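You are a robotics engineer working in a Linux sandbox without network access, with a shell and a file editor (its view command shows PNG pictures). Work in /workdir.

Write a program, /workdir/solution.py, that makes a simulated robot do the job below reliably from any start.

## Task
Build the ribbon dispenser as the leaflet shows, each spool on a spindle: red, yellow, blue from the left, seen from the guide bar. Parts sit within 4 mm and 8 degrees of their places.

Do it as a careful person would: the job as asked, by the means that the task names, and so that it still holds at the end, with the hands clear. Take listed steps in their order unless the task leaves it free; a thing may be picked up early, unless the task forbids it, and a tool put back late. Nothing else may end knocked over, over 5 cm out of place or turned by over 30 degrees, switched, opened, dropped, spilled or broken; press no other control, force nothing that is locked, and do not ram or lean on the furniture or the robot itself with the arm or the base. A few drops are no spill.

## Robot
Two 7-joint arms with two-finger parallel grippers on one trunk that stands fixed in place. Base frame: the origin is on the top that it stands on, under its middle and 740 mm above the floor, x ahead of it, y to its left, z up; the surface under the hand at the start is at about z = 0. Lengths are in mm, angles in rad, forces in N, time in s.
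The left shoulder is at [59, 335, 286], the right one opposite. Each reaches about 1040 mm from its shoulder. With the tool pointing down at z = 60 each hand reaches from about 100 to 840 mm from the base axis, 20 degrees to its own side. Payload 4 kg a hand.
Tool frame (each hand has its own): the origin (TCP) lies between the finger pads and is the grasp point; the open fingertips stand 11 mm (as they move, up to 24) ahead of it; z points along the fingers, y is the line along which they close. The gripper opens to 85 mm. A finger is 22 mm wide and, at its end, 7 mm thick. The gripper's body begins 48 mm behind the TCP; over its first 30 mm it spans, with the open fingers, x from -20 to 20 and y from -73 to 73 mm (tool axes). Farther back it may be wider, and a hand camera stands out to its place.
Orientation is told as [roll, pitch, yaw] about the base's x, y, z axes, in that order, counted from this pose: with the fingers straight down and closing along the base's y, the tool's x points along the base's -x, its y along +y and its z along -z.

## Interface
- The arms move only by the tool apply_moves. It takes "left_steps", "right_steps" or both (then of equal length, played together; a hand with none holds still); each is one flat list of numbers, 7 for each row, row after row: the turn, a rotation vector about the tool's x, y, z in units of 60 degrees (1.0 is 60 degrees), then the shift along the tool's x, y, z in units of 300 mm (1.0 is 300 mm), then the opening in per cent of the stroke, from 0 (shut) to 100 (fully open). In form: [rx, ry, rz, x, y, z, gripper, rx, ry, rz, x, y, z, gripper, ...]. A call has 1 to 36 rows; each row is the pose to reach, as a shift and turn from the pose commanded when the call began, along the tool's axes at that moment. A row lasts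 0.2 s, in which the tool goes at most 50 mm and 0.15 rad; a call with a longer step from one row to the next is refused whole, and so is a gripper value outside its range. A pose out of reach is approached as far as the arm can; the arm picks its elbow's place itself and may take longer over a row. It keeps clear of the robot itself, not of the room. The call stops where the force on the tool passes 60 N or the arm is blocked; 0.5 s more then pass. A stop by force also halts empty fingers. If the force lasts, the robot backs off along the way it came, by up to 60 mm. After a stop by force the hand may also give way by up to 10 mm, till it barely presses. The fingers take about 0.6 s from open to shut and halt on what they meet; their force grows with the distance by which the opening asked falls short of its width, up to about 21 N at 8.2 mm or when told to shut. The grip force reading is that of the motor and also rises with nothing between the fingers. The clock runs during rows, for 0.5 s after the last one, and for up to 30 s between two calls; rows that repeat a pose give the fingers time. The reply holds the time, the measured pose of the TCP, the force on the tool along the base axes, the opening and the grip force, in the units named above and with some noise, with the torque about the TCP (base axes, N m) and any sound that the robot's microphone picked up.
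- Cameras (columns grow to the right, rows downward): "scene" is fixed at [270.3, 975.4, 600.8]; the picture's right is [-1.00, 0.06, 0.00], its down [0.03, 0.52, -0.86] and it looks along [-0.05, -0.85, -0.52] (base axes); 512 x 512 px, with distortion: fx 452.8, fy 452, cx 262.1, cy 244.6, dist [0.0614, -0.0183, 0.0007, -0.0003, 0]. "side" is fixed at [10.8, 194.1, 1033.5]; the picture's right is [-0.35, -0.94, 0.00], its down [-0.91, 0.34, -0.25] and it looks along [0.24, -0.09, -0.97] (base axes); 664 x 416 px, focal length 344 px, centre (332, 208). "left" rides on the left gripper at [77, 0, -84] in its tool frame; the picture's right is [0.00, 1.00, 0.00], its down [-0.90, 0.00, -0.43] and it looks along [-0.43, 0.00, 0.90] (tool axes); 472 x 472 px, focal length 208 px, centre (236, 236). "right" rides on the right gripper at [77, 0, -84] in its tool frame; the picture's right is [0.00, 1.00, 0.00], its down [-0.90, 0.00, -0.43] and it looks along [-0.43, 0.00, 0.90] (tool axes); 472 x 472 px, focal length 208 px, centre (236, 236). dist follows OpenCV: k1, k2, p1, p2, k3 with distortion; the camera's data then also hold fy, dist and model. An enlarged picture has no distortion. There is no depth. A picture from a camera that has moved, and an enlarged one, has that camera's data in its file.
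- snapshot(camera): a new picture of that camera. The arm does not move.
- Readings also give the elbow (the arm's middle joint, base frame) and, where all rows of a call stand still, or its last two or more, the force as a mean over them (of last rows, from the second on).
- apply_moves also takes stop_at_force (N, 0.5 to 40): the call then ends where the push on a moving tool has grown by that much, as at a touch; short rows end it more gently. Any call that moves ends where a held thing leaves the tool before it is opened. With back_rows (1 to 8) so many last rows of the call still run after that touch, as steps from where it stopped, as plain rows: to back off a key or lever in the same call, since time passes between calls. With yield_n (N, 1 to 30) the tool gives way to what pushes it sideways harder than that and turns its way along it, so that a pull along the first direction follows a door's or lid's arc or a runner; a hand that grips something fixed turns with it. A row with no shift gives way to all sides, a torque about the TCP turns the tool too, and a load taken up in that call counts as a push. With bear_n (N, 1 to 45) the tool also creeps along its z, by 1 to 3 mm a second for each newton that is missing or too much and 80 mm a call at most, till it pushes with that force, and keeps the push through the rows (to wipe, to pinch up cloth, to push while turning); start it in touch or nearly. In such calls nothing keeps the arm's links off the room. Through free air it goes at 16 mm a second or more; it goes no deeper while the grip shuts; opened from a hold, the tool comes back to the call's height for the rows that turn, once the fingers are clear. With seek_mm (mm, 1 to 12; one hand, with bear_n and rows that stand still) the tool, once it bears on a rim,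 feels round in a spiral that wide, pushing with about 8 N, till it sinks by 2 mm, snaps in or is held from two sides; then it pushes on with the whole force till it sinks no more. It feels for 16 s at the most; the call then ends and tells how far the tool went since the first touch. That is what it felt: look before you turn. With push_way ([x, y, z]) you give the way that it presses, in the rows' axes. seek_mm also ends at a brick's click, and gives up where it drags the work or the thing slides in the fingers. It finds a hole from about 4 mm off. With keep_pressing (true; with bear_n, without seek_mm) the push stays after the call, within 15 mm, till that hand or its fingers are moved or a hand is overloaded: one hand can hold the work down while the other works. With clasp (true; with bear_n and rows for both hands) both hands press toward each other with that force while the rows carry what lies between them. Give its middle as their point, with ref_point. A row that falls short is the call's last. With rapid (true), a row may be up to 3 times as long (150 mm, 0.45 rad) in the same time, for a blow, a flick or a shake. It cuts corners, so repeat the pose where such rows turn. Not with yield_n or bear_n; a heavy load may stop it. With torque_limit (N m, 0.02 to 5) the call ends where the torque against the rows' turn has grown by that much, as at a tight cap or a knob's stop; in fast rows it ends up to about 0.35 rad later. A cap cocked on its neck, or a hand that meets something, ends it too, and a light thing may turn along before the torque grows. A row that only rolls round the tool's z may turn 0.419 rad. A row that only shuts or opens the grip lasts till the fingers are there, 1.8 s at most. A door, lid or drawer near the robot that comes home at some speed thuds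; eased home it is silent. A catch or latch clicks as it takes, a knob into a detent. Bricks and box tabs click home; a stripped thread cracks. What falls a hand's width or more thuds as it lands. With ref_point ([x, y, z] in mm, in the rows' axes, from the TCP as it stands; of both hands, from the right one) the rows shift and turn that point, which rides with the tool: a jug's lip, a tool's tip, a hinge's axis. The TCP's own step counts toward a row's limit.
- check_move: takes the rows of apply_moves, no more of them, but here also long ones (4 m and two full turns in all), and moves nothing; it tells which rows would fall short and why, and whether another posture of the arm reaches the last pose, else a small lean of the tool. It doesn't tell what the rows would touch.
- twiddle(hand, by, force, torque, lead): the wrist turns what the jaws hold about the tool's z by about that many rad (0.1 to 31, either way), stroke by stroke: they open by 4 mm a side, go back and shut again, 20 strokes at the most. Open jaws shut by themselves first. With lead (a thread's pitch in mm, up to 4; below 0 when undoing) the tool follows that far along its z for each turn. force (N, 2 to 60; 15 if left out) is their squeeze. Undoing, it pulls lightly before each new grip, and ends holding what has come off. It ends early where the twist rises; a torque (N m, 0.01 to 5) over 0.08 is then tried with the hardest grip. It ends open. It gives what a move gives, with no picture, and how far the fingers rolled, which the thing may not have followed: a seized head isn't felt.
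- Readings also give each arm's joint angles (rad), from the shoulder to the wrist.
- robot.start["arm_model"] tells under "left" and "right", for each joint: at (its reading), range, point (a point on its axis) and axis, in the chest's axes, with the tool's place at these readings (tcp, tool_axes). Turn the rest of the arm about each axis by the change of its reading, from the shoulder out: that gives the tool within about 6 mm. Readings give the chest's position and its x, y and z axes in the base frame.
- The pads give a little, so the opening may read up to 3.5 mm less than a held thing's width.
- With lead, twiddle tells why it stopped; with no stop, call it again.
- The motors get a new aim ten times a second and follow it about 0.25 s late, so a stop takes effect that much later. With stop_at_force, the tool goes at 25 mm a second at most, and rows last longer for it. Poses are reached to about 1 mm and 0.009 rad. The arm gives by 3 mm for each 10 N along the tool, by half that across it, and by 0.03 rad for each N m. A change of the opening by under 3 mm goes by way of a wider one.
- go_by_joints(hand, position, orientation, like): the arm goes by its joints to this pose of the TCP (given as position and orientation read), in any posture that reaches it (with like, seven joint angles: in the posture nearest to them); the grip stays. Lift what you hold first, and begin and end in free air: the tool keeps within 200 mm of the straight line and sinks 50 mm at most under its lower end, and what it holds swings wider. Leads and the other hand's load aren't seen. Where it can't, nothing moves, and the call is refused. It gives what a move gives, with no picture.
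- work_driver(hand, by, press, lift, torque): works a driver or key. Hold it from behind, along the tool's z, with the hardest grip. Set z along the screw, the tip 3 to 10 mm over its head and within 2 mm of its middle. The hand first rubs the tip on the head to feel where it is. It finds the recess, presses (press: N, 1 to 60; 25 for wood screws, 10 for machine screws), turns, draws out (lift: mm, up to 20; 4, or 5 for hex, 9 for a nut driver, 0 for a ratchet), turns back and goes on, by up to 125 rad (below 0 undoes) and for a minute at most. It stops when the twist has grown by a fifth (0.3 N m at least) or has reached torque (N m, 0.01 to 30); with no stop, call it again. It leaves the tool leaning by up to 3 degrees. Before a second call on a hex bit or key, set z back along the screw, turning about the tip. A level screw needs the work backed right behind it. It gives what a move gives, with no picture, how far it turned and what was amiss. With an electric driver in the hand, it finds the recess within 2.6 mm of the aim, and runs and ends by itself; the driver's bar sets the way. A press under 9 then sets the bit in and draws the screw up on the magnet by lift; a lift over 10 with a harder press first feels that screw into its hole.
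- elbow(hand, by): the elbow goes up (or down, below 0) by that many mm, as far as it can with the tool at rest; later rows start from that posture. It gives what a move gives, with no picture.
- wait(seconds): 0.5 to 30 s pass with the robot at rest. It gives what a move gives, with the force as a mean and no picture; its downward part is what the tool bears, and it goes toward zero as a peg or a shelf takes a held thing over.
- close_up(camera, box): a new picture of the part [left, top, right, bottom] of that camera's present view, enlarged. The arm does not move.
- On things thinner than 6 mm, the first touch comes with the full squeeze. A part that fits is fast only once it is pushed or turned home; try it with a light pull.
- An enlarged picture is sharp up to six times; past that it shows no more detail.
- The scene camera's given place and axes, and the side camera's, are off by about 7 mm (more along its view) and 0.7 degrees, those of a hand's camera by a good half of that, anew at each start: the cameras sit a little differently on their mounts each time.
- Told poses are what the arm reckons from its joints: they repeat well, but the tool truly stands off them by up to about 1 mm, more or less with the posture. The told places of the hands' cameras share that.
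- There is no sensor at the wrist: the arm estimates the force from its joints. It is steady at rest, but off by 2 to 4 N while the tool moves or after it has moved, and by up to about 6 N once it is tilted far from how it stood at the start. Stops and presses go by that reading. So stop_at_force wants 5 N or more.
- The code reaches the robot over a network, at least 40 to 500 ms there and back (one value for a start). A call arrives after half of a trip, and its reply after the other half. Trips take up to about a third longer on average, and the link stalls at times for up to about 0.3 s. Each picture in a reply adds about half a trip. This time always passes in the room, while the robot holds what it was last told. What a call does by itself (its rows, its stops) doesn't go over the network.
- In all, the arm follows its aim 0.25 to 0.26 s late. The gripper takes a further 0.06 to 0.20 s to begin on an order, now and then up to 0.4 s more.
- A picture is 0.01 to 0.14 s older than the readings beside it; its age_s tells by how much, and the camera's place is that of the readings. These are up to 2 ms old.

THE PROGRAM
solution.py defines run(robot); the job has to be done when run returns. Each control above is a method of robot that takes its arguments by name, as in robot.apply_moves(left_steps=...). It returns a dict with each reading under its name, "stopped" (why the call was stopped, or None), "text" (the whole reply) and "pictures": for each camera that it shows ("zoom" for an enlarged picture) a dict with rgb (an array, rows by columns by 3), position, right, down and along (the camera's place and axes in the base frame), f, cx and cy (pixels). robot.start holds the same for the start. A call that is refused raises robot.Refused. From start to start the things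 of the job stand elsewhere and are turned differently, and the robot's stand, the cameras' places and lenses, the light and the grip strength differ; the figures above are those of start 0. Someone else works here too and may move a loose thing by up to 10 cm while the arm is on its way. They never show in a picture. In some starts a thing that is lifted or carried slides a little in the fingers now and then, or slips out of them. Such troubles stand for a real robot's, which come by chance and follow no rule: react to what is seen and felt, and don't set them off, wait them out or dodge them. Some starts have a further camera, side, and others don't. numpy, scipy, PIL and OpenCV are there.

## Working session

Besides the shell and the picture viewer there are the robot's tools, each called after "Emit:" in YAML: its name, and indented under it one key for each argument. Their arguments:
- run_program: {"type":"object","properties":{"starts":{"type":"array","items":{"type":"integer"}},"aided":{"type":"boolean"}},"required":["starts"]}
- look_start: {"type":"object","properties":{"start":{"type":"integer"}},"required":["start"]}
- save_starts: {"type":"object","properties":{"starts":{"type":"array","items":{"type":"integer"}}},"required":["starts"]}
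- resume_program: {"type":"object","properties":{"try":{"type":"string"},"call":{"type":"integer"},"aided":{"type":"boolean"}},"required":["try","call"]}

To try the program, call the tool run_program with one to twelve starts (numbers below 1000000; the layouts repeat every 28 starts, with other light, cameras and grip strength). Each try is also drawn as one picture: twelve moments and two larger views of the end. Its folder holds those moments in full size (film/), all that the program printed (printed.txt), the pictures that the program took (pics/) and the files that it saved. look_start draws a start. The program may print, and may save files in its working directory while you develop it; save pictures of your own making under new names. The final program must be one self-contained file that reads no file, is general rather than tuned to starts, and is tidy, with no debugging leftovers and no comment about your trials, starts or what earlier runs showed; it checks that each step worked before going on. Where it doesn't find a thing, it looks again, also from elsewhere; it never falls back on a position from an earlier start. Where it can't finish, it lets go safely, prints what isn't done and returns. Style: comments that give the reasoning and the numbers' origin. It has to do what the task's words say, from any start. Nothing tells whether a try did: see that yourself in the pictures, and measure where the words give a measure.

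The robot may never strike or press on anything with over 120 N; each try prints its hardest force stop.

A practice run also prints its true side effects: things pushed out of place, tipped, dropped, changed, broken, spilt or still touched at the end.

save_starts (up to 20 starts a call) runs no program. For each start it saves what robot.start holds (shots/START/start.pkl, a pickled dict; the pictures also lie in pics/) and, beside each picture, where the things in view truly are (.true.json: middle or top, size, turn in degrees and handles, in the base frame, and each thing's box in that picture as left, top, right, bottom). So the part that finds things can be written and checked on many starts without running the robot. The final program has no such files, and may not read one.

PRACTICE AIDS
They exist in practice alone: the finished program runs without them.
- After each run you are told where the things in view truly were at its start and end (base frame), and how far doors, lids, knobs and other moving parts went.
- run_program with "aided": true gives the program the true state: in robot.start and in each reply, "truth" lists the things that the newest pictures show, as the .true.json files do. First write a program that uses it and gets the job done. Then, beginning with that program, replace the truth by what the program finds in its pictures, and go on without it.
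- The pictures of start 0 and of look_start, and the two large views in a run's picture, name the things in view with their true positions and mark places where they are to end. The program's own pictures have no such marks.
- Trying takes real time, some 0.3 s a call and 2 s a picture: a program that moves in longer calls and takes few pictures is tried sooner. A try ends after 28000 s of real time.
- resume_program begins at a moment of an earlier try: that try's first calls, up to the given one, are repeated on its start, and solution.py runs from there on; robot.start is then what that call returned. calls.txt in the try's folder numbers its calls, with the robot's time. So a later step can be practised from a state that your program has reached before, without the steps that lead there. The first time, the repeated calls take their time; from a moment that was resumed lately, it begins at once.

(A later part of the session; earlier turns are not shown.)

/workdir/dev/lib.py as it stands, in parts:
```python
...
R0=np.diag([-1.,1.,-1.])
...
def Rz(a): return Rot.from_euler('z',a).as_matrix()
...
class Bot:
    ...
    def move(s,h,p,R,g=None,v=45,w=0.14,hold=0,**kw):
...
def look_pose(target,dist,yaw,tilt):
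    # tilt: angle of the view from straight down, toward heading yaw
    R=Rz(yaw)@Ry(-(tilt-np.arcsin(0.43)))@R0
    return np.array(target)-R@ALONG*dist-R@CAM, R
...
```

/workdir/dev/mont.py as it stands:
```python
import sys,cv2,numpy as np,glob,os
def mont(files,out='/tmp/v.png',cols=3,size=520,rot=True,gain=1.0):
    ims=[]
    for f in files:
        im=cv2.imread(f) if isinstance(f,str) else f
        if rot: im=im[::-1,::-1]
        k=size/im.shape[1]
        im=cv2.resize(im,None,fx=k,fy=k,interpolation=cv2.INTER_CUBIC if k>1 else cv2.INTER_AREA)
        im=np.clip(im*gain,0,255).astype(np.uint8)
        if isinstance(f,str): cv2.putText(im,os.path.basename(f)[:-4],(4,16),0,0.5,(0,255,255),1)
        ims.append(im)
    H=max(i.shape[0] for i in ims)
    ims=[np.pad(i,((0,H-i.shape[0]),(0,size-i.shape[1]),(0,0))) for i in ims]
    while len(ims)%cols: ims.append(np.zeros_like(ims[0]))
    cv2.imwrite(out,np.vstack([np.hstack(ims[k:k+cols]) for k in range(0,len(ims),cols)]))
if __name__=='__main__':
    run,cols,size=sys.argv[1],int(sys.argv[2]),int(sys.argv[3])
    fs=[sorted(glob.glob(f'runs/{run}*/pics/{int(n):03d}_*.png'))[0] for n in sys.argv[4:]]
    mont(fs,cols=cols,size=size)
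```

View /tmp/v.png

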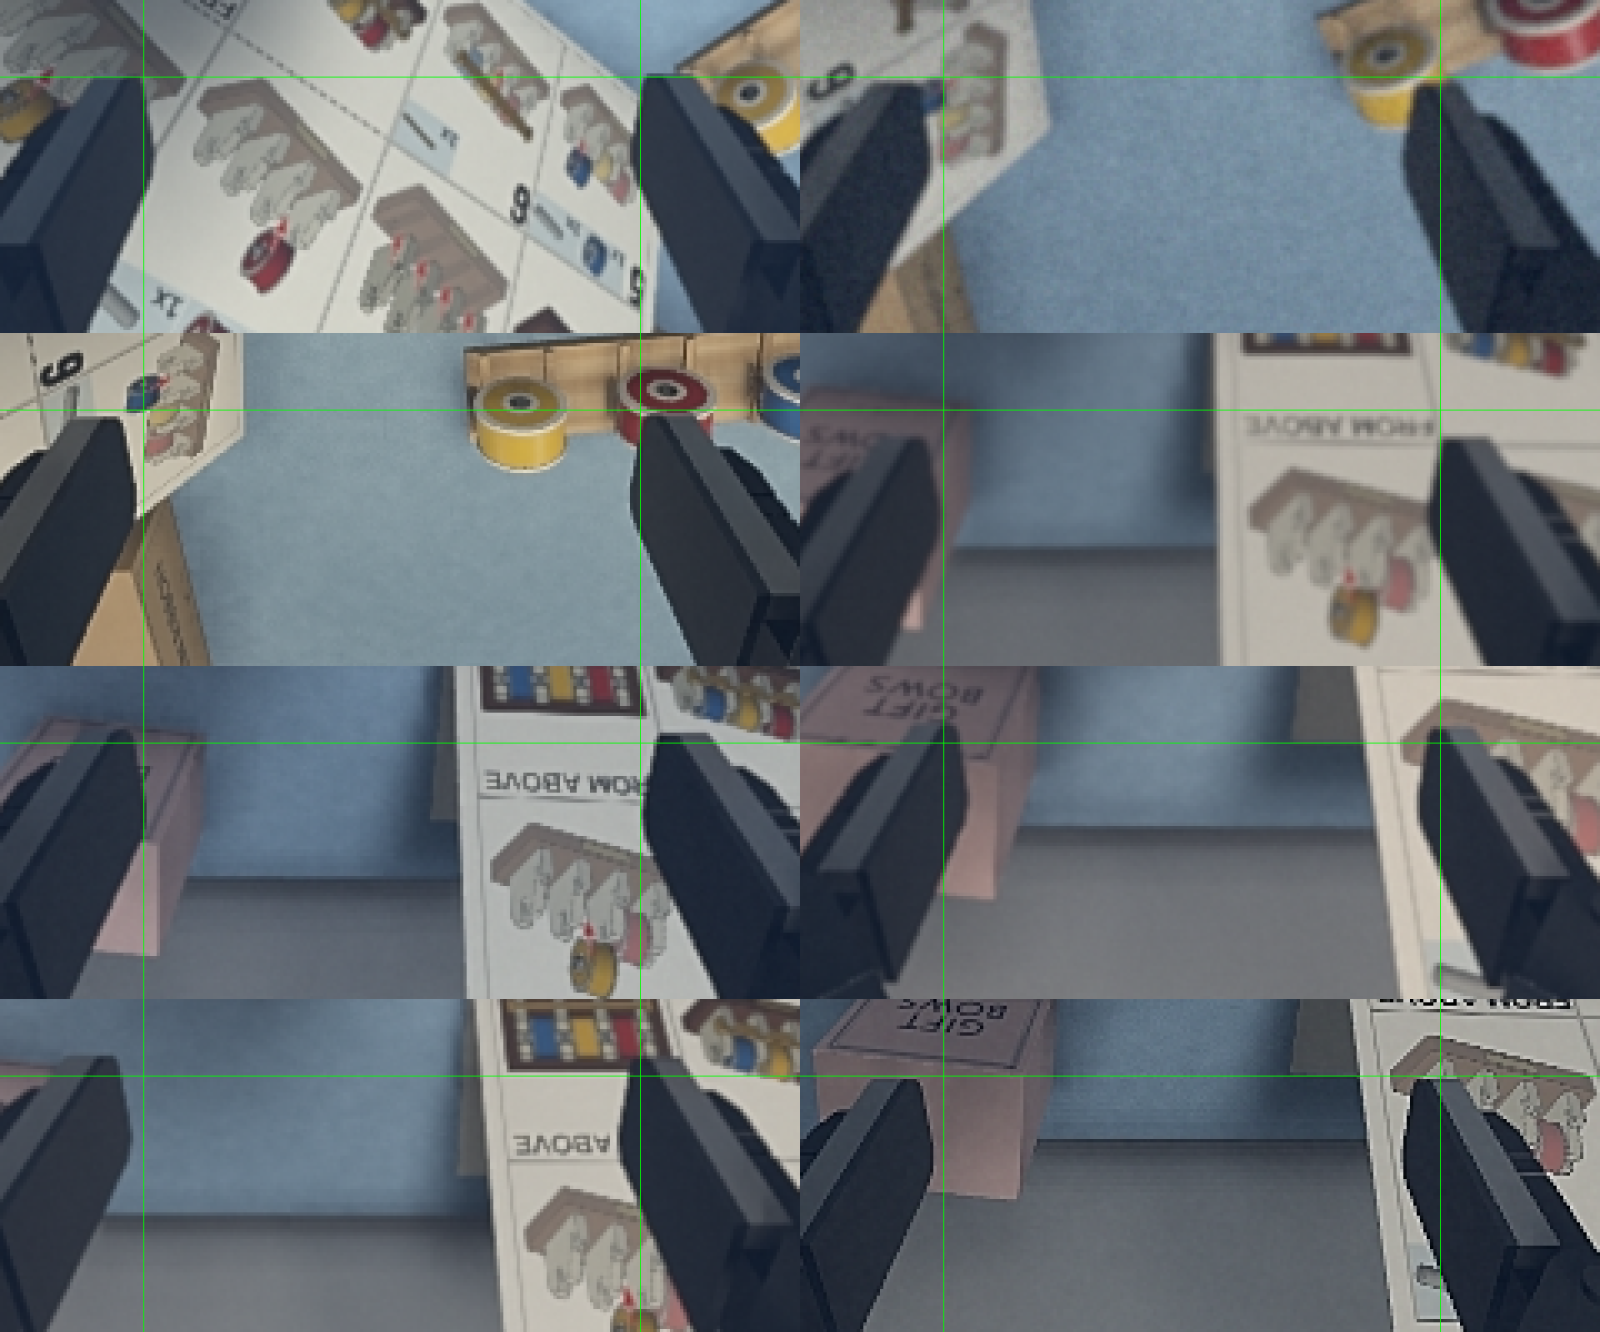

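```bash
cd /workdir; cat > /tmp/a.py <<'E'
import json,cv2,numpy as np
def load(n):
    import glob
    f=glob.glob(f'runs/004_start0/pics/{n:03d}_*.png')[0]
    d={k:np.array(v) for k,v in json.load(open(f[:-4]+'.json')).items()}; d['rgb']=cv2.imread(f)[:,:,::-1]; return d
# rectify the cheek's face with its two foot corners and top corners
p=load(13); k=472/480
uv=np.array([(75,380),(413,377),(54,228),(80,227),(87,238),(90,278),(126,277),(124,237),(130,227),(148,226),(204,113),(254,113),(268,135),(270,203),(326,202),(329,133),(345,112),(398,112),(438,169)])*k
uv=472-uv
d=p['along']+((uv[:,:1]-p['cx'])*p['right']+(uv[:,1:]-p['cy'])*p['down'])/p['f']
a=np.radians(-146); ex=np.array([np.cos(a),np.sin(a),0]); ey=np.array([-np.sin(a),np.cos(a),0]); o=np.array([216,195,0])+7*ex
X=p['position']+d*(((o-p['position'])@ex)/(d@ex))[:,None]-o
yz=np.stack([X@ey,X[:,2]],1); s=84/(yz[1,0]-yz[0,0]); print(s)
print(((yz-(yz[0]+yz[1])/2)*s).round(1).tolist())
E
python3 /tmp/a.py
```

```text
1.0164817466306741
[[-42.0, -0.5], [42.0, 0.5], [-42.1, 45.4], [-36.3, 45.7], [-35.0, 42.7], [-35.4, 31.4], [-27.1, 31.7], [-26.7, 42.9], [-25.2, 45.6], [-21.2, 45.9], [-8.0, 74.1], [2.3, 74.1], [5.2, 68.9], [5.8, 52.0], [18.1, 52.2], [17.9, 69.4], [21.0, 74.3], [31.9, 74.3], [41.6, 60.6]]
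```

```bash
cd /workdir; mkdir -p src; cat > src/10_geom.py <<'E'
import itertools

import cv2
import numpy as np
from scipy.optimize import least_squares
from scipy.spatial import ConvexHull, cKDTree
from scipy.spatial.transform import Rotation

# ----------------------------------------------------------------------------------------------
# Rigid poses: 4 x 4 matrices, lengths in mm.
# ----------------------------------------------------------------------------------------------

DEG = np.pi / 180
UP = np.array([0.0, 0.0, 1.0])


def frame(rotation=None, origin=(0, 0, 0)):
    pose = np.eye(4)
    if rotation is not None:
        pose[:3, :3] = rotation
    pose[:3, 3] = origin
    return pose


def shift(x=0.0, y=0.0, z=0.0):
    return frame(None, (x, y, z))


def turn(x=0.0, y=0.0, z=0.0):
    """The pose that turns by this rotation vector."""
    return frame(cv2.Rodrigues(np.array([x, y, z], float))[0])


def inverse(pose):
    return frame(pose[:3, :3].T, -pose[:3, :3].T @ pose[:3, 3])


def apply(pose, points):
    return np.asarray(points, float) @ pose[:3, :3].T + pose[:3, 3]


def rotation_vector(rotation):
    return Rotation.from_matrix(rotation[:3, :3]).as_rotvec()


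def nudged(pose, twist):
    """The pose shifted by twist[:3] and turned about its own origin by twist[3:], in outer axes."""
    return frame(turn(*twist[3:])[:3, :3] @ pose[:3, :3], pose[:3, 3] + twist[:3])


def twist_between(start, end):
    """The twist with which nudged() takes start to end."""
    return np.r_[end[:3, 3] - start[:3, 3], rotation_vector(end[:3, :3] @ start[:3, :3].T)]


def apart(a, b):
    """Distance (mm) and angle (rad) between two poses."""
    twist = twist_between(a, b)
    return np.linalg.norm(twist[:3]), np.linalg.norm(twist[3:])


def unit(vector):
    return vector / np.maximum(np.linalg.norm(vector, axis=-1, keepdims=True), 1e-9)


def heading(pose):
    return np.arctan2(pose[1, 0], pose[0, 0])


def on_table(x, y, yaw, z=0.0):
    return shift(x, y, z) @ turn(z=yaw)

E
cat > dev/shape0.py <<'E'
def box_corners(low, high):
    return np.array(list(itertools.product(*zip(low, high))), float)

def planes_of(corners):
    return np.unique(ConvexHull(corners).equations.round(5), axis=0)

class Shape:
    def __init__(self):
        self.solids, self.lines, self.rings, self.drums = [], [], [], []
    def solid(self, corners):
        self.solids.append(planes_of(np.array(corners, float)))
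    def path(self, points, closed=True):
        points = np.array(points, float)
        self.lines += list(zip(points, np.roll(points, -1, 0)))[:None if closed else -1]
    def box(self, low, high):
        c = box_corners(low, high)
        self.solid(c)
        self.lines += [(a, b) for a, b in itertools.combinations(c, 2) if (a != b).sum() == 1]
    def slab(self, x0, x1, profile):
        self.solid([(x, y, z) for x in (x0, x1) for y, z in profile])
    def drum(self, radius, x0, x1):
        a = np.arange(24) * np.pi / 12
        self.slab(x0, x1, radius * np.c_[np.cos(a), np.sin(a)])
        self.drums.append((radius, x0, x1))
    def samples(self, eye, counts=None, step=2.0):
        P, T = [], []
        lines = list(self.lines)
        for r, x0, x1 in self.drums:
            mid, half = np.arctan2(eye[2], eye[1]), np.arccos(min(1, r / np.hypot(*eye[1:])))
            for a in (mid - half, mid + half):
                lines.append((np.array([x0, r * np.cos(a), r * np.sin(a)]), np.array([x1, r * np.cos(a), r * np.sin(a)])))
        if counts is None:
            counts = [max(1, int(np.linalg.norm(b - a) / step)) for a, b in lines] + [int(2 * np.pi * r / step) for r, x in self.rings]
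        for (a, b), n in zip(lines, counts):
            P.append(a + (b - a) * ((np.arange(n) + 1) / (n + 1))[:, None]); T.append(np.tile(unit(b - a), (n, 1)))
        for (r, x), n in zip(self.rings, counts[len(lines):]):
            a = np.arange(n) * 2 * np.pi / n
            P.append(np.c_[np.full(n, x), r * np.cos(a), r * np.sin(a)]); T.append(np.c_[0 * a, -np.sin(a), np.cos(a)])
        return np.vstack(P), np.vstack(T), counts
    def hides(self, points, eye, inset=0.25):
        hidden = np.zeros(len(points), bool)
        for pl in self.solids:
            at = points @ pl[:, :3].T + pl[:, 3] + inset
            rate = (eye - points) @ pl[:, :3].T
            t = -at / np.where(np.abs(rate) < 1e-9, 1e-9, rate)
            hidden |= np.where(rate < 0, t, 0).max(1) < np.where(rate >= 0, t, 1).min(1)
        return hidden
E
cat > dev/measure.py <<'E'
exec(open('/workdir/src/10_geom.py').read()); exec(open('/workdir/dev/shape0.py').read())
import json,glob,sys
sys.path.insert(0,'/workdir/dev')
from mont import mont
def load(run,n):
    f=glob.glob(f'/workdir/runs/{run}*/pics/{n:03d}_*.png')[0]
    d={k:np.array(v) for k,v in json.load(open(f[:-4]+'.json')).items()}; d['rgb']=cv2.imread(f)[:,:,::-1].copy()
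    d['T']=frame(Rotation.from_matrix(np.c_[d['right'],d['down'],d['along']]).as_matrix(),d['position']); return d
def prj(v,X): return X[:,:2]/X[:,2:]*v['f']+[v['cx']-.5,v['cy']-.5]
def measure(make,par,fixed,views,T0,mask=None,ranges=(22,14,8,5,3,2.5,2.5),thr=1.5):
    names=[k for k in par if k not in fixed]; par=dict(par)
    poses=[inverse(v['T'])@T0 for v in views]
    for it,rg in enumerate(ranges):
        sh=make(**par); obs=[]
        for v,T in zip(views,poses):
            eye=inverse(T)[:3,3]; P,Tn,cnt=sh.samples(eye,step=1.0)
            uv=prj(v,apply(T,P)); t=prj(v,apply(T,P+Tn*.1))-uv; L=np.linalg.norm(t,axis=1); t=unit(t); n=t[:,::-1]*[1,-1]
            ok=~sh.hides(P,eye)&(uv>6).all(1)&(uv<466).all(1)&(L>0.03*v['f']/T[2,3])
            if mask is not None: ok&=mask(P,v)
            if it>=3:
                idx=np.flatnonzero(ok); tr=cKDTree(uv[idx]); pr=tr.query_pairs(4.,output_type='ndarray'); a,b=idx[pr[:,0]],idx[pr[:,1]]
                bad=np.abs(((uv[a]-uv[b])*n[a]).sum(1))>0.7; ok[a[bad]]=False; ok[b[bad]]=False
            s=np.arange(-rg-1,rg+1.01,.5); img=cv2.GaussianBlur(v['rgb'].astype(np.float32),(0,0),0.8)
            pro=0
            for k in(-1.5,0,1.5):
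                G=(uv[:,None]+s[None,:,None]*n[:,None]+k*t[:,None]).astype(np.float32)
                pro=pro+cv2.remap(img,G[...,0],G[...,1],cv2.INTER_CUBIC)/3
            g=np.linalg.norm(pro[:,2:]-pro[:,:-2],axis=2); s=s[1:-1]
            pk=(g[:,1:-1]>g[:,2:])&(g[:,1:-1]>=g[:,:-2])&(g[:,1:-1]>thr)
            sc=pk*np.minimum(g[:,1:-1],12)*np.exp(-.5*(s[1:-1]/(rg*.7))**2); j=sc.argmax(1)+1; ok&=sc.max(1)>0
            i=np.arange(len(j)); a,b,c=g[i,j-1],g[i,j],g[i,j+1]; off=s[j]+.25*(a-c)/np.minimum(a-2*b+c,-1e-6)
            obs.append((cnt,ok,uv+off[:,None]*n,n,np.minimum(b,10)/10))
        def res(x):
            p=dict(par); 
            if it>=2: p.update(zip(names,x[6*len(views):]))
            s2=make(solids=False,**p); out=[]
            for k,(v,T,(cnt,ok,q,n,w)) in enumerate(zip(views,poses,obs)):
                T2=nudged(T,x[6*k:6*k+6]*[1,1,1,.01,.01,.01]); P,_,_=s2.samples(inverse(T2)[:3,3],cnt)
                out.append((((prj(v,apply(T2,P))-q)*n).sum(1)*w)[ok])
                tw=twist_between(inverse(v['T'])@T0,T2); out.append(tw*[.1,.1,.1,60,60,60])
            out.append(0.3*(x[6*len(views):]-[par[k] for k in names]))
            return np.concatenate(out)
        r=least_squares(res,np.r_[np.zeros(6*len(views)),[par[k] for k in names]],loss='cauchy',f_scale=max(.35,rg/8),max_nfev=8)
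        poses=[nudged(T,r.x[6*k:6*k+6]*[1,1,1,.01,.01,.01]) for k,T in enumerate(poses)]
        if it>=2: par.update(zip(names,r.x[6*len(views):]))
    print({k:round(float(x),2) for k,x in par.items()},'med',np.median(np.abs(r.fun)).round(3))
    ims=[]
    for v,T,o in zip(views,poses,obs):
        tw=twist_between(T0,v['T']@T); print(tw[:3].round(2),(tw[3:]/DEG).round(2))
        im=cv2.resize(v['rgb'][:,:,::-1],None,fx=2,fy=2,interpolation=cv2.INTER_CUBIC)
        P,_,_=make(**par).samples(inverse(T)[:3,3],o[0]); 
        for u in prj(v,apply(T,P))[o[1]]: cv2.circle(im,tuple(int(c) for c in((u*2+.5)*16).round()),12,(0,0,255),-1,cv2.LINE_AA,4)
        ims.append(im)
    return par,ims
def cheek(solids=True,t=7,L=42,H=74,zb=60,yb=32,pc=12,pw=6.5,pl=9.5,zl=69,zp=52,yf=-8,ys=-21,zs=46,nc=-31,nw=4.3,nl=6,znl=43,zn=32,rib=1.5):
    s=Shape()
    pr=[(-L,0),(L,0),(L,zb),(yb,H),(pc+pl,H),(pc+pw,zl),(pc+pw,zp),(pc-pw,zp),(pc-pw,zl),(pc-pl,H),(yf,H),(ys,zs),(nc+nl,zs),(nc+nw,znl),(nc+nw,zn),(nc-nw,zn),(nc-nw,znl),(nc-nl,zs),(-L,zs)]
    for x in(-t,t): s.path([(x,y,z) for y,z in pr])
    for i,(y,z) in enumerate(pr):
        if 4<=i<=9:
            for k in(-1,1): s.path([(k*t,y,z),(k*rib,y,z)],False)
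        else: s.path([(-t,y,z),(t,y,z)],False)
    for k in(-1,1): s.path([(k*rib,y,z) for y,z in pr[4:10]])
    if solids:
        s.slab(-t,t,[(-L,0),(L,0),(L,zn),(-L,zn)]); s.slab(-t,t,[(-L,0),(nc-nw,0)]+pr[16:])
        s.slab(-t,t,[(nc+nw,0),(L,0),(L,zs),pr[12],pr[13]]); s.slab(-t,t,[(ys,0),(L,0),(L,zp),(ys+(yf-ys)*(zp-zs)/(H-zs),zp),(ys,zs)])
        s.slab(-t,t,[(ys,0),(pc-pw,0)]+pr[8:12]); s.slab(-t,t,[(pc+pw,0)]+pr[1:6]); s.slab(-rib,rib,[(yf,0),(yb,0),(yb,H),(yf,H)])
    return s
def base(solids=True,X=96,Y=56,H=22,pitch=48,sw=7.3,sl=42.3,zf=8):
    s=Shape()
    for z in(0,H):
        for k in(-1,1): s.path([(-X+7,k*Y,z),(X-7,k*Y,z)],False); s.path([(k*X,-Y+7,z),(k*X,Y-7,z)],False)
    xs=pitch*(np.arange(4)-1.5)
    for x in xs:
        for z in(H,zf): s.path([(x-sw,-sl,z),(x+sw,-sl,z),(x+sw,sl,z),(x-sw,sl,z)])
    if solids:
        s.solid(box_corners((-X,-Y,0),(X,Y,zf))); s.solid(box_corners((-X,-Y,0),(X,-sl,H))); s.solid(box_corners((-X,sl,0),(X,Y,H)))
        for a,b in zip(np.r_[-X,xs+sw],np.r_[xs-sw,X]): s.solid(box_corners((a,-Y,0),(b,Y,H)))
    return s
def spool(solids=True,R=30,r=28,w=15,wi=12.5,ri=24.5,hub=11.5,bore=7):
    s=Shape()
    for k in(-1,1): s.rings+=[(R,k*w),(R,k*wi),(r,k*wi),(ri,k*w),(hub,k*w),(bore,k*w)]
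    s.drum(r,-wi,wi); s.drum(R,-w,-wi); s.drum(R,wi,w); return s
def spindle(solids=True,r=6,L=21.5,c=1.5,re=4.5):
    s=Shape()
    for k in(-1,1): s.rings+=[(r,k*(L-c)),(re,k*L)]
    s.drum(r,-L+c,L-c)
    a=np.arange(24)*np.pi/12; s.slab(-L,L,re*np.c_[np.cos(a),np.sin(a)]); return s
def bar(solids=True,L=87,Li=81,cw=9,H=20,t=3.7,z0=2,z1=18):
    s=Shape(); s.box((-L,-cw,0),(-Li,cw,H)); s.box((Li,-cw,0),(L,cw,H)); s.box((-Li,-t,z0),(Li,t,z1)); return s
def defaults(f):
    import inspect; return {k:v.default for k,v in inspect.signature(f).parameters.items() if k!='solids'}
if __name__=='__main__':
    I=[]
    V=lambda *n:[load('004',k) for k in n]
    I+=measure(cheek,defaults(cheek),['L'],V(13,19,25),on_table(216,195,-146*DEG))[1]
    I+=measure(base,defaults(base),['X'],V(66,67,73),on_table(359,312,-42*DEG))[1]
    I+=measure(spool,defaults(spool),['w'],V(79,86),on_table(525,353,42*DEG,38))[1]
    I+=measure(spindle,defaults(spindle),['L'],V(32,45),on_table(266,-102,46*DEG,20))[1]
    I+=measure(bar,defaults(bar),['L'],V(51,58,52,59),on_table(356,78,74*DEG))[1]
    mont([I[k] for k in (0,3,4,5,6,7,8,9,11)],cols=3,size=620)
E
time python3 dev/measure.py
```

```text
{'t': 7.04, 'L': 42.0, 'H': 74.34, 'zb': 60.28, 'yb': 32.04, 'pc': 12.05, 'pw': 6.41, 'pl': 9.34, 'zl': 68.43, 'zp': 52.32, 'yf': -7.96, 'ys': -20.96, 'zs': 46.3, 'nc': -30.97, 'nw': 4.41, 'nl': 5.33, 'znl': 45.21, 'zn': 32.23, 'rib': 1.6} med 0.088
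[ 2.52  0.76 -2.13] [-0.12 -0.33  0.43]
[ 0.94 -0.14 -2.47] [-0.29  0.04  0.62]
[ 2.5  -0.98 -2.57] [-0.06  0.3   0.51]
{'X': 96.0, 'Y': 56.03, 'H': 21.85, 'pitch': 47.99, 'sw': 7.25, 'sl': 42.24, 'zf': 10.16} med 0.07
[ 1.64 -0.88  3.91] [ 0.48  0.45 -0.45]
[ 1.62 -0.87  3.95] [ 0.57  0.41 -0.43]
[-0.36 -2.76  3.08] [0.49 0.35 0.06]
{'R': 27.82, 'r': 26.34, 'w': 15.0, 'wi': 12.38, 'ri': 22.79, 'hub': 10.95, 'bore': 6.7} med 0.099
[ 1.28 -1.35  4.55] [ 0.05 -0.06  0.3 ]
[-1.69 -3.8   3.57] [-0.5  -0.6   0.81]
{'r': 5.95, 'L': 21.5, 'c': 1.48, 're': 4.49} med 0.088
[ 1.58  0.32 -0.91] [-0.03  0.03 -0.84]
[ 0.66 -0.02 -0.5 ] [ 0.68  0.58 -1.01]
{'L': 87.0, 'Li': 80.45, 'cw': 8.73, 'H': 19.77, 't': 3.64, 'z0': -0.15, 'z1': 19.65} med 0.122
[ 1.11  0.31 -3.06] [-1.95  0.    0.32]
[ 3.1  -0.91 -2.68] [-0.75 -1.29  0.09]
[ 1.01  0.05 -2.58] [-0.79 -0.52  0.34]
[ 0.23 -1.39 -0.64] [-0.41  0.29 -0.09]
real	0m27.914s
user	0m28.927s
sys	0m0.489s
```

View /tmp/v.png

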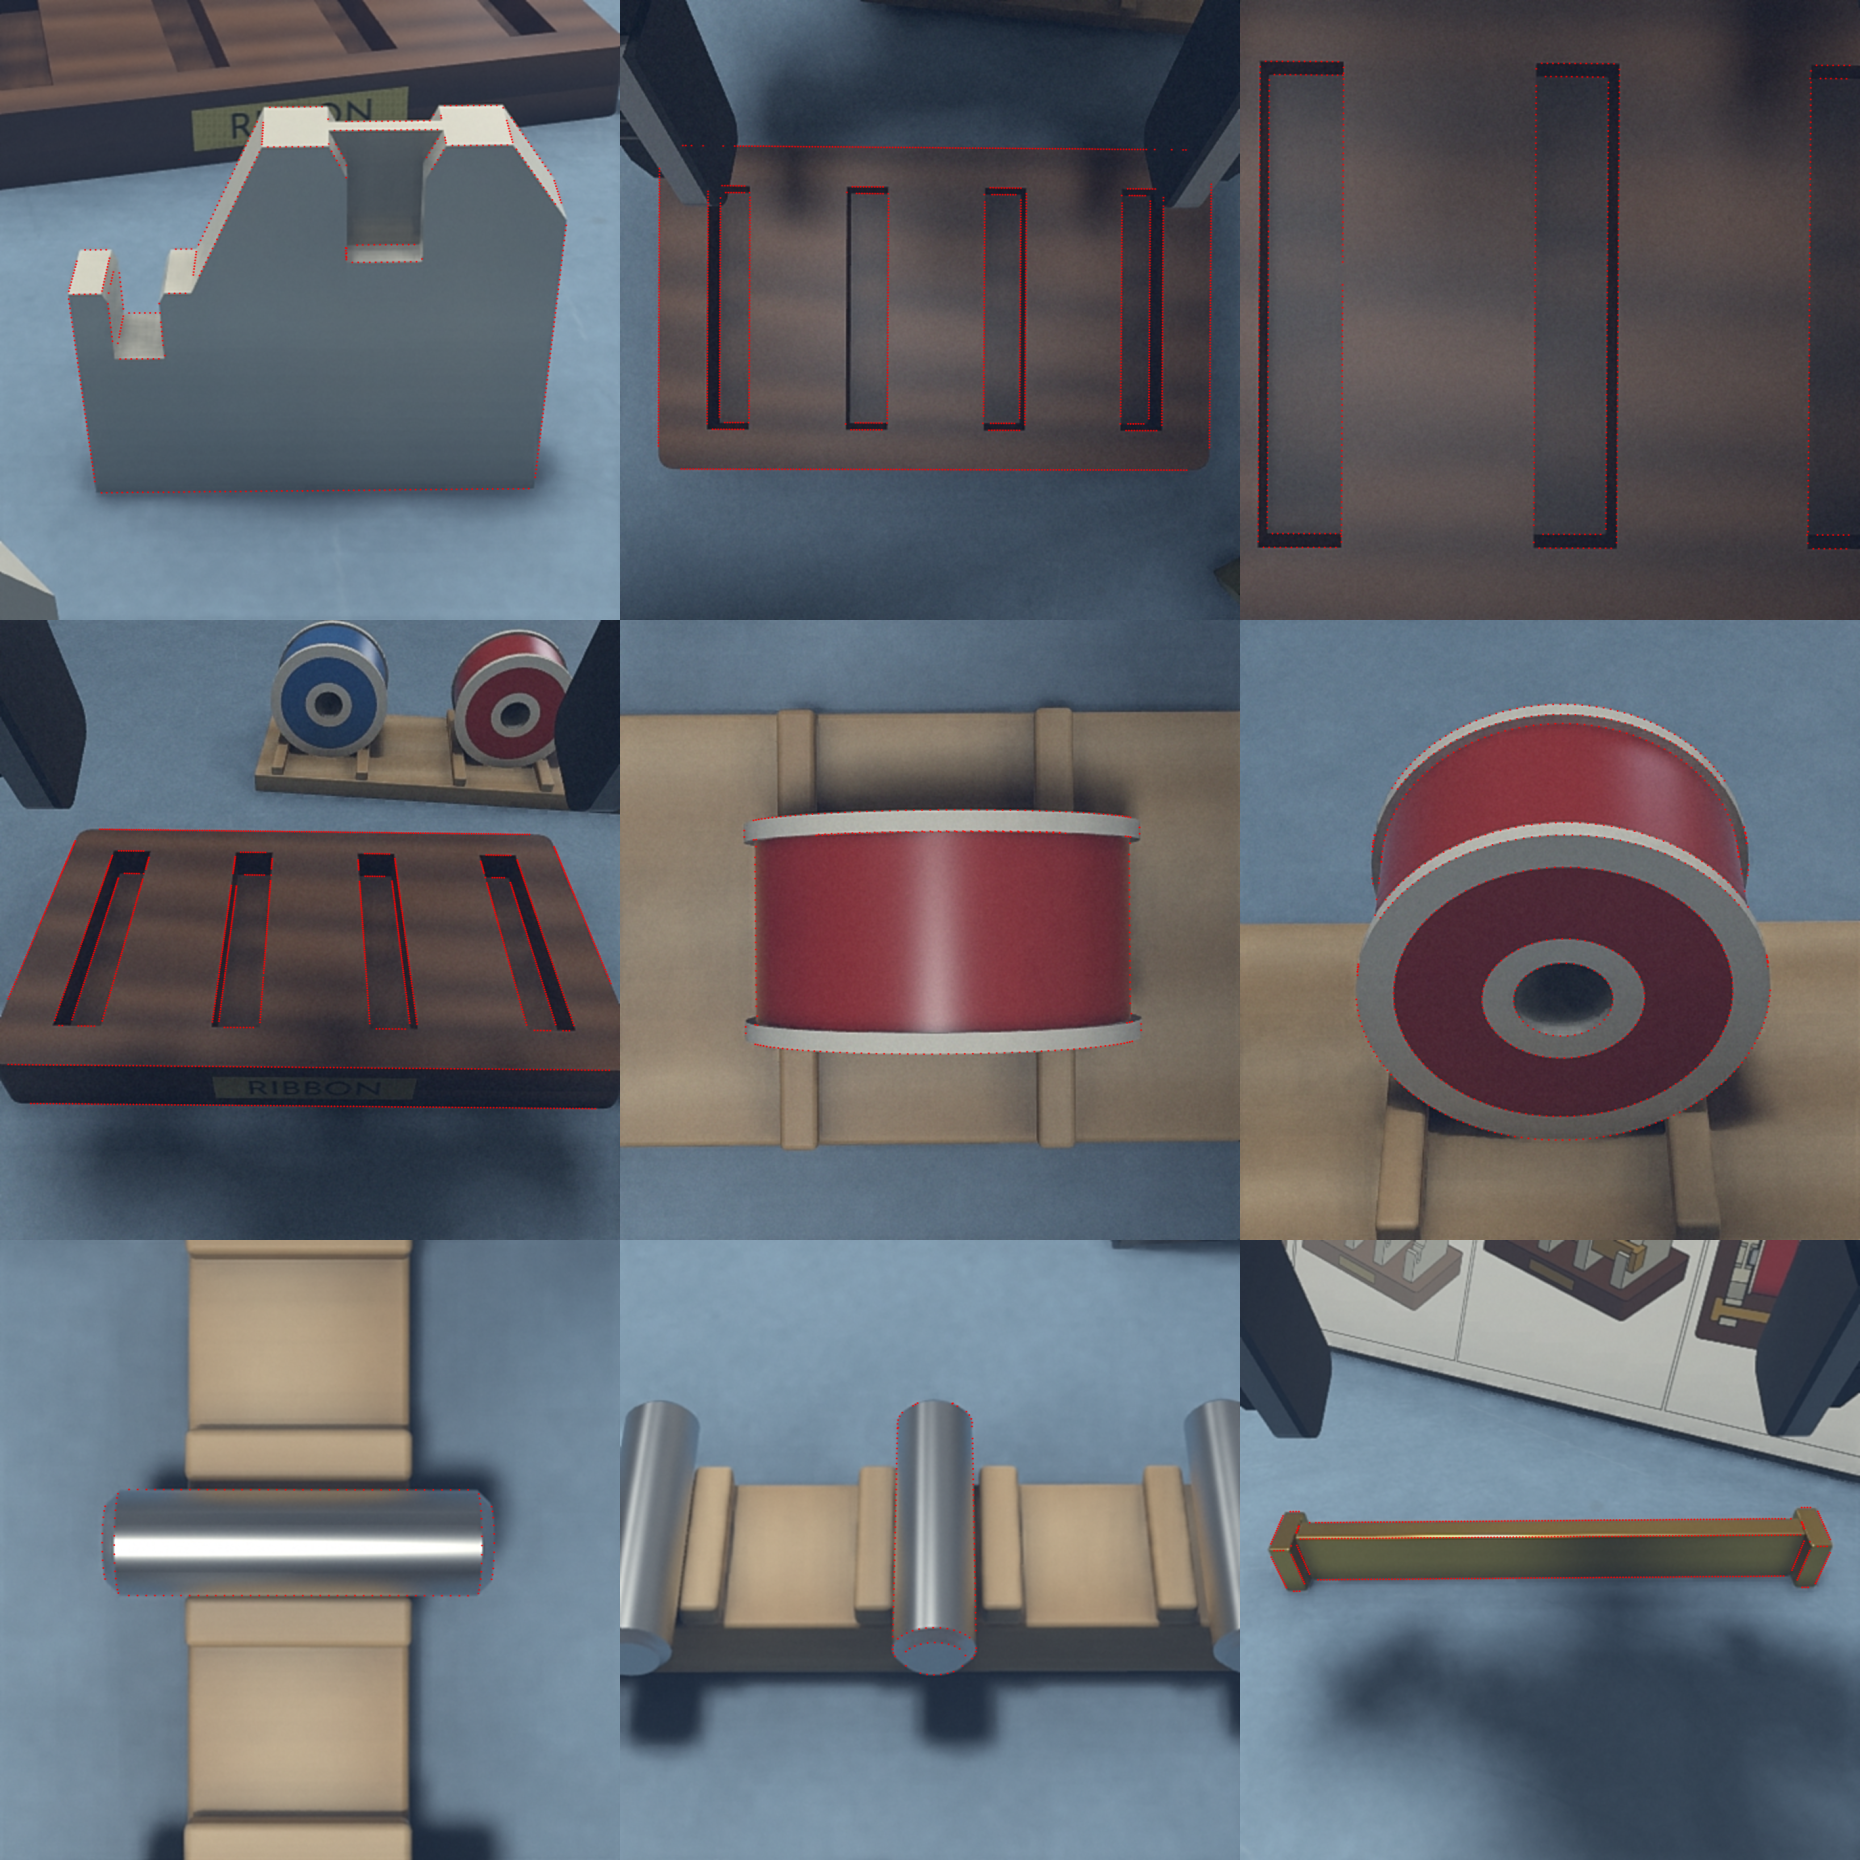

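```bash
cd /workdir; cat dev/lib.py > solution.py; cat >> solution.py <<'E'
def run(robot):
    b=Bot(robot); D=np.radians
    log=[]
    def shot(h,box=None):
        r=robot.snapshot(camera=h) if box is None else robot.close_up(camera=h,box=box)
        log.append((dict(b.rep),r))
        c=list(r['pictures'].values())[0]; p,R=pose(b.rep,h) if h in b.cmd else (0,0)
        if h in b.cmd: print(h,'cam in tool',(R.T@(c['position']-p)).round(2),(R.T@c['along']).round(4),(R.T@c['right']).round(4),[k for k in r if k not in('pictures',)][:4])
    # right hand is the model, left looks
    b.move('right',[420,-60,250],R0,hold=2)
    p,R=look_pose([420,-60,330],380,D(-90),D(80)); print(p)
    b.move('left',p,R,hold=2)
    shot('left',[116,116,356,356])
    b.move('right',[420,-60,250],Rz(D(90))@R0,hold=2)
    shot('left',[116,116,356,356])
    for g in (100,66,17):
        b.move('right',[420,-60,250],Rz(D(90))@R0,g=g,hold=4); print(b.rep['right_width'])
        shot('left',[180,125,292,237])
    b.move('right',[420,-60,250],R0,hold=2)
    shot('left',[180,125,292,237])
    shot('right')
    b.move('right',[450,-250,300],R0,g=100)
    p,R=look_pose([0,0,200],420,D(-90),D(80))
    b.move('left',[400,350,300],R0)
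    p,R=look_pose([0,0,150],420,D(-135),D(70))
    b.move('left',p,R,hold=2); shot('left')
    b.move('left',[400,350,300],R0)
    p,R=look_pose([0,0,150],420,D(135),D(70))
    b.move('right',p,R,hold=2); shot('right')
    b.move('right',[350,-100,150],R0,hold=2); shot('right')
    rng=np.random.default_rng(0)
    for k in range(14):
        p0,Ra=b.cmd['right']; s=[.3,1,10][k%3]
        p=p0+rng.normal(size=3)*s; R=Rot.from_rotvec(rng.normal(size=3)*.004*s).as_matrix()@Ra
        r=b.move('right',p,R,hold=k//7*2); pm,Rm=pose(r,'right')
        r2=robot.wait(seconds=.5); pm2,Rm2=pose(r2,'right')
        print((p-p0).round(1),'err',(pm-p).round(2),(1000*Rot.from_matrix(Rm@R.T).as_rotvec()).round(1),(pm2-p).round(2),(1000*Rot.from_matrix(Rm2@R.T).as_rotvec()).round(1),r['right_contact_force'])
    print(robot.check_move(right_steps=[0,0,0,0.5,0,0,100, 0,0,0,0.9,0.3,0,100, 0,0,0,0.9,1.3,0,100]))
    print(robot.check_move(right_steps=[0,0,0,0.1,0,0,100]))
    pickle.dump(log,open('log.pkl','wb'))
E
```

```text
(no output)
```

Emit:
run_program:
  starts: [7]

```text
start 7: the program ran to its end; ended at 75 s after 53 calls; force stops 0; side effects: none; picture: runs/006_start7/film.png
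truly, at the start (base frame, mm): dispenser base middle [254.0, -6.0, 11.0], turned 56.0 degrees; dispenser cheek middle [128.0, -212.0, 37.0], turned -100.0 degrees; dispenser cheek middle [141.0, -160.0, 37.0], turned 69.0 degrees; dispenser cheek middle [215.0, -289.0, 37.0], turned -110.0 degrees; dispenser cheek middle [367.0, -414.0, 37.0], turned -117.0 degrees; spool spindle middle [337.0, -250.0, 20.0], turned 160.0 degrees; red ribbon spool middle [239.0, 228.0, 38.0], turned -157.0 degrees; spool spindle middle [378.0, -265.0, 20.0], turned -19.0 degrees; yellow ribbon spool middle [320.0, 262.0, 38.0], turned -157.0 degrees; spool spindle middle [422.0, -281.0, 20.0], turned 161.0 degrees; blue ribbon spool middle [158.0, 194.0, 38.0], turned -157.0 degrees; guide bar middle [417.0, -121.0, 10.0], turned -104.0 degrees; leaflet middle [626.0, -14.0, 133.0], turned -93.0 degrees; spindle rest middle [379.0, -265.0, 10.0], turned -110.0 degrees; bow carton middle [660.0, -480.0, 55.0], turned -98.0 degrees; spool rest middle [237.0, 227.0, 8.0], turned -67.0 degrees
truly, at the end (base frame, mm): dispenser base middle [254.0, -6.0, 11.0], turned 56.0 degrees; dispenser cheek middle [128.0, -212.0, 37.0], turned -100.0 degrees; dispenser cheek middle [141.0, -160.0, 37.0], turned 69.0 degrees; dispenser cheek middle [215.0, -289.0, 37.0], turned -110.0 degrees; dispenser cheek middle [367.0, -414.0, 37.0], turned -117.0 degrees; spool spindle middle [337.0, -250.0, 20.0], turned 160.0 degrees; red ribbon spool middle [239.0, 228.0, 38.0], turned -157.0 degrees; spool spindle middle [378.0, -265.0, 20.0], turned -19.0 degrees; yellow ribbon spool middle [320.0, 262.0, 38.0], turned -157.0 degrees; spool spindle middle [422.0, -281.0, 20.0], turned 161.0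 degrees; blue ribbon spool middle [158.0, 194.0, 38.0], turned -157.0 degrees; guide bar middle [417.0, -121.0, 10.0], turned -104.0 degrees; spindle rest middle [379.0, -265.0, 10.0], turned -110.0 degrees; leaflet middle [626.0, -14.0, 133.0], turned -93.0 degrees; spool rest middle [237.0, 227.0, 8.0], turned -67.0 degrees; ribbon carton middle [660.0, 400.0, 40.0], turned -87.0 degrees
[ 75.95  -0.22 -84.13] [-0.4316  0.002   0.9021] [-3.0e-04  1.0e+00 -2.4e-03] ['stopped', 'text', 'taken']
left cam in tool [ 77.53   1.17 -85.05] [-4.291e-01 -7.000e-04  9.033e-01] [-1.e-04  1.e+00  6.e-04] ['stopped', 'text', 'taken']
right cam in tool [ 77.89  -0.66 -84.87] [-0.43    0.      0.9028] [1.e-03 1.e+00 5.e-04] ['stopped', 'text', 'taken']
right cam in tool [ 75.87  -0.43 -83.95] [-0.4325  0.0022  0.9016] [ 7.e-04  1.e+00 -2.e-03] ['stopped', 'text', 'taken']
[ 0.  -0.   0.2] err [-0.54 -0.26 -0.79] [3.9 0.6 1.6] [-0.54 -0.26 -0.89] [3.9 0.6 1.6] [1.5, -1.0, 2.1]
[ 1.3  0.9 -0.7] err [-0.14  0.09  0.11] [-0.1 -1.9  1.4] [-0.24 -0.01  0.01] [ 1.9 -1.9  1.4] [-1.5, -0.5, 1.9]
[-23.3  -2.2 -12.5] err [-0.19 -0.52 -0.03] [ 3.1 -1.  -2.3] [-0.09 -0.32 -0.03] [ 0.1  1.1 -2.4] [-1.3, 0.0, 2.4]
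[ 0.1  0.3 -0. ] err [-0.21 -0.63  0.01] [-1.5  1.9 -2.8] [-0.21 -0.63  0.01] [-1.5  1.9 -2.8] [-0.8, 0.6, 2.5]
[ 0.9  0.1 -0.7] err [-0.32 -0.23 -0.35] [ 2.2  3.7 -3.7] [-0.32 -0.13 -0.25] [ 2.2  3.7 -3.7] [-0.3, 0.0, 2.9]
[-10.1  -2.1  -1.6] err [ 0.08 -0.03 -0.45] [ 2.5 -1.9 -3.4] [ 0.18 -0.13 -0.45] [ 0.5 -1.9 -3.4] [0.4, 1.3, 0.5]
[-0.2 -0.   0.2] err [ 0.27 -0.1  -0.69] [-1.3 -0.4 -5.2] [ 0.27 -0.1  -0.69] [-1.3 -0.4 -5.2] [0.2, 0.6, 1.0]
[1.3 0.8 0.3] err [-0.07 -0.38 -0.05] [ 0.  -6.3 -4.1] [-0.17 -0.38 -0.05] [ 0.  -6.3 -4.1] [2.3, 0.3, 0.9]
[18.  13.2  3.6] err [-0.09 -0.43 -0.63] [ 1.1  3.7 -0. ] [-0.19 -0.43 -0.53] [3.1 3.8 0. ] [1.9, -0.8, 1.5]
[-0.4  0.1  0.1] err [ 0.2  -0.55 -0.76] [2.3 5.2 0.8] [ 0.2  -0.55 -0.76] [2.3 5.2 0.8] [0.8, 0.2, 0.2]
[-0.4 -1.2  1.7] err [-0.67  0.32 -0.1 ] [4.3 3.9 1.8] [-0.67  0.22 -0.1 ] [4.3 3.9 1.8] [-0.9, -1.6, 0.4]
[15.8 13.2  6.3] err [-0.4   0.02 -0.33] [ 1.3  0.1 -3.5] [-0.5   0.02 -0.33] [ 1.3  0.1 -3.5] [-0.8, 0.2, 0.6]
[ 0.3 -0.2  0.5] err [-0.   -0.49  0.02] [ 2.9  0.9 -4.6] [-0.   -0.49  0.02] [ 2.9  0.9 -4.6] [-0.6, 0.1, 0.7]
[0.  2.  0.2] err [-0.35 -0.3  -0.07] [-1.2 -3.1 -0.3] [-0.35 -0.3  -0.07] [-1.2 -3.1 -0.3] [0.2, 0.6, 1.3]
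{'stopped': None, 'text': "right hand would fall short: row 1, 2, 3 (row 1: the arm would meet the robot's body; short by 78.0 mm and 0.0 rad; no clear posture reaches the last pose from here)", 'right hand would fall short': "row 1, 2, 3 (row 1: the arm would meet the robot's body; short by 78.0 mm and 0.0 rad; no clear posture reaches the last pose from here)", 'pictures': {}}
{'stopped': None, 'text': 'every row is in reach', 'every row is in reach': '', 'pictures': {}}
```

```bash
cd /workdir; head -c 2500 runs/006_start7/printed.txt; ls runs/006_start7 runs/006_start7/pics | grep -v json | tr '\n' ' '; python3 -c "
import sys; sys.path.insert(0,'dev')
from mont import *
fs=sorted(f for f in glob.glob('runs/006_start7/pics/*.png') if '000_' not in f)
mont(fs[:9],cols=3,size=600,gain=1.6)"
```

```text
[420.         201.18796493 409.99591598]
left cam in tool [ 76.46   1.47 -84.29] [-0.4282 -0.0012  0.9036] [-1.2e-03  1.0e+00  7.0e-04] ['stopped', 'text', '1.97 times; it has an f, cx and cy of its own']
left cam in tool [ 76.68   1.4  -84.22] [-4.300e-01  1.000e-04  9.028e-01] [-1.3e-03  1.0e+00 -7.0e-04] ['stopped', 'text', '1.97 times; it has an f, cx and cy of its own']
85.1
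left cam in tool [ 76.68   1.4  -84.22] [-4.299e-01  1.000e-04  9.028e-01] [-1.3e-03  1.0e+00 -8.0e-04] ['stopped', 'text', '4.21 times; it has an f, cx and cy of its own']
56.1
left cam in tool [ 76.68   1.4  -84.22] [-4.299e-01  1.000e-04  9.028e-01] [-1.3e-03  1.0e+00 -7.0e-04] ['stopped', 'text', '4.21 times; it has an f, cx and cy of its own']
14.9
left cam in tool [ 76.63   1.4  -84.14] [-4.299e-01  1.000e-04  9.028e-01] [-1.3e-03  1.0e+00 -8.0e-04] ['stopped', 'text', '4.21 times; it has an f, cx and cy of its own']
left cam in tool [ 76.63   1.4  -84.14] [-4.299e-01  1.000e-04  9.028e-01] [-1.4e-03  1.0e+00 -8.0e-04] ['stopped', 'text', '4.21 times; it has an f, cx and cy of its own']
right cam in tool [ 75.95  -0.22 -84.13] [-0.4316  0.002   0.9021] [-3.0e-04  1.0e+00 -2.4e-03] ['stopped', 'text', 'taken']
left cam in tool [ 77.53   1.17 -85.05] [-4.291e-01 -7.000e-04  9.033e-01] [-1.e-04  1.e+00  6.e-04] ['stopped', 'text', 'taken']
right cam in tool [ 77.89  -0.66 -84.87] [-0.43    0.      0.9028] [1.e-03 1.e+00 5.e-04] ['stopped', 'text', 'taken']
right cam in tool [ 75.87  -0.43 -83.95] [-0.4325  0.0022  0.9016] [ 7.e-04  1.e+00 -2.e-03] ['stopped', 'text', 'taken']
[ 0.  -0.   0.2] err [-0.54 -0.26 -0.79] [3.9 0.6 1.6] [-0.54 -0.26 -0.89] [3.9 0.6 1.6] [1.5, -1.0, 2.1]
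[ 1.3  0.9 -0.7] err [-0.14  0.09  0.11] [-0.1 -1.9  1.4] [-0.24 -0.01  0.01] [ 1.9 -1.9  1.4] [-1.5, -0.5, 1.9]
[-23.3  -2.2 -12.5] err [-0.19 -0.52 -0.03] [ 3.1 -1.  -2.3] [-0.09 -0.32 -0.03] [ 0.1  1.1 -2.4] [-1.3, 0.0, 2.4]
[ 0.1  0.3 -0. ] err [-0.21 -0.63  0.01] [-1.5  1.9 -2.8] [-0.21 -0.63  0.01] [-1.5  1.9 -2.8] [-0.8, 0.6, 2.5]
[ 0.9  0.1 -0.7] err [-0.32 -0.23 -0.35] [ 2.2  3.7 -3.7] [-0.32 -0.13 -0.25] [ 2.2  3.7 -3.7] [-0.3, 0.0, 2.9]
[-10.1  -2.1  -1.6] err [ 0.08 -0.03 -0.45] [ 2.5 -1.9 -3.4] [ 0.18 -0.13 -0.45] [ 0.5 -1.9 -3.4] [0.4, 1.3, 0.5]
[-0.2 -0.   0.2] err [ 0.27 -0.1  -0.69] [-1.3 -0.4 -5.2] [ 0.27 -0.1  -0.69] [-1.3 -0.4 -5.2] [0.2, 0.6, 1.0]
[1.3 0.8 0.3] err [-0.07 -0.38 -0.05] [ 0.  -6.3 -4.1] [-0.17 -0.38 -0.05] [ 0.  -6.3 -4.1] [2.3, 0.3, 0.9]
[18.  13.2  3.6] err [-0.09 runs/006_start7: calls.txt film film.png log.pkl pics printed.txt solution.py  runs/006_start7/pics: 000_left.png 000_right.png 000_scene.png 000_side.png 004_zoom.png 006_zoom.png 009_zoom.png 011_zoom.png 013_zoom.png 016_zoom.png 017_right.png 022_left.png 026_right.png 029_right.png 
```

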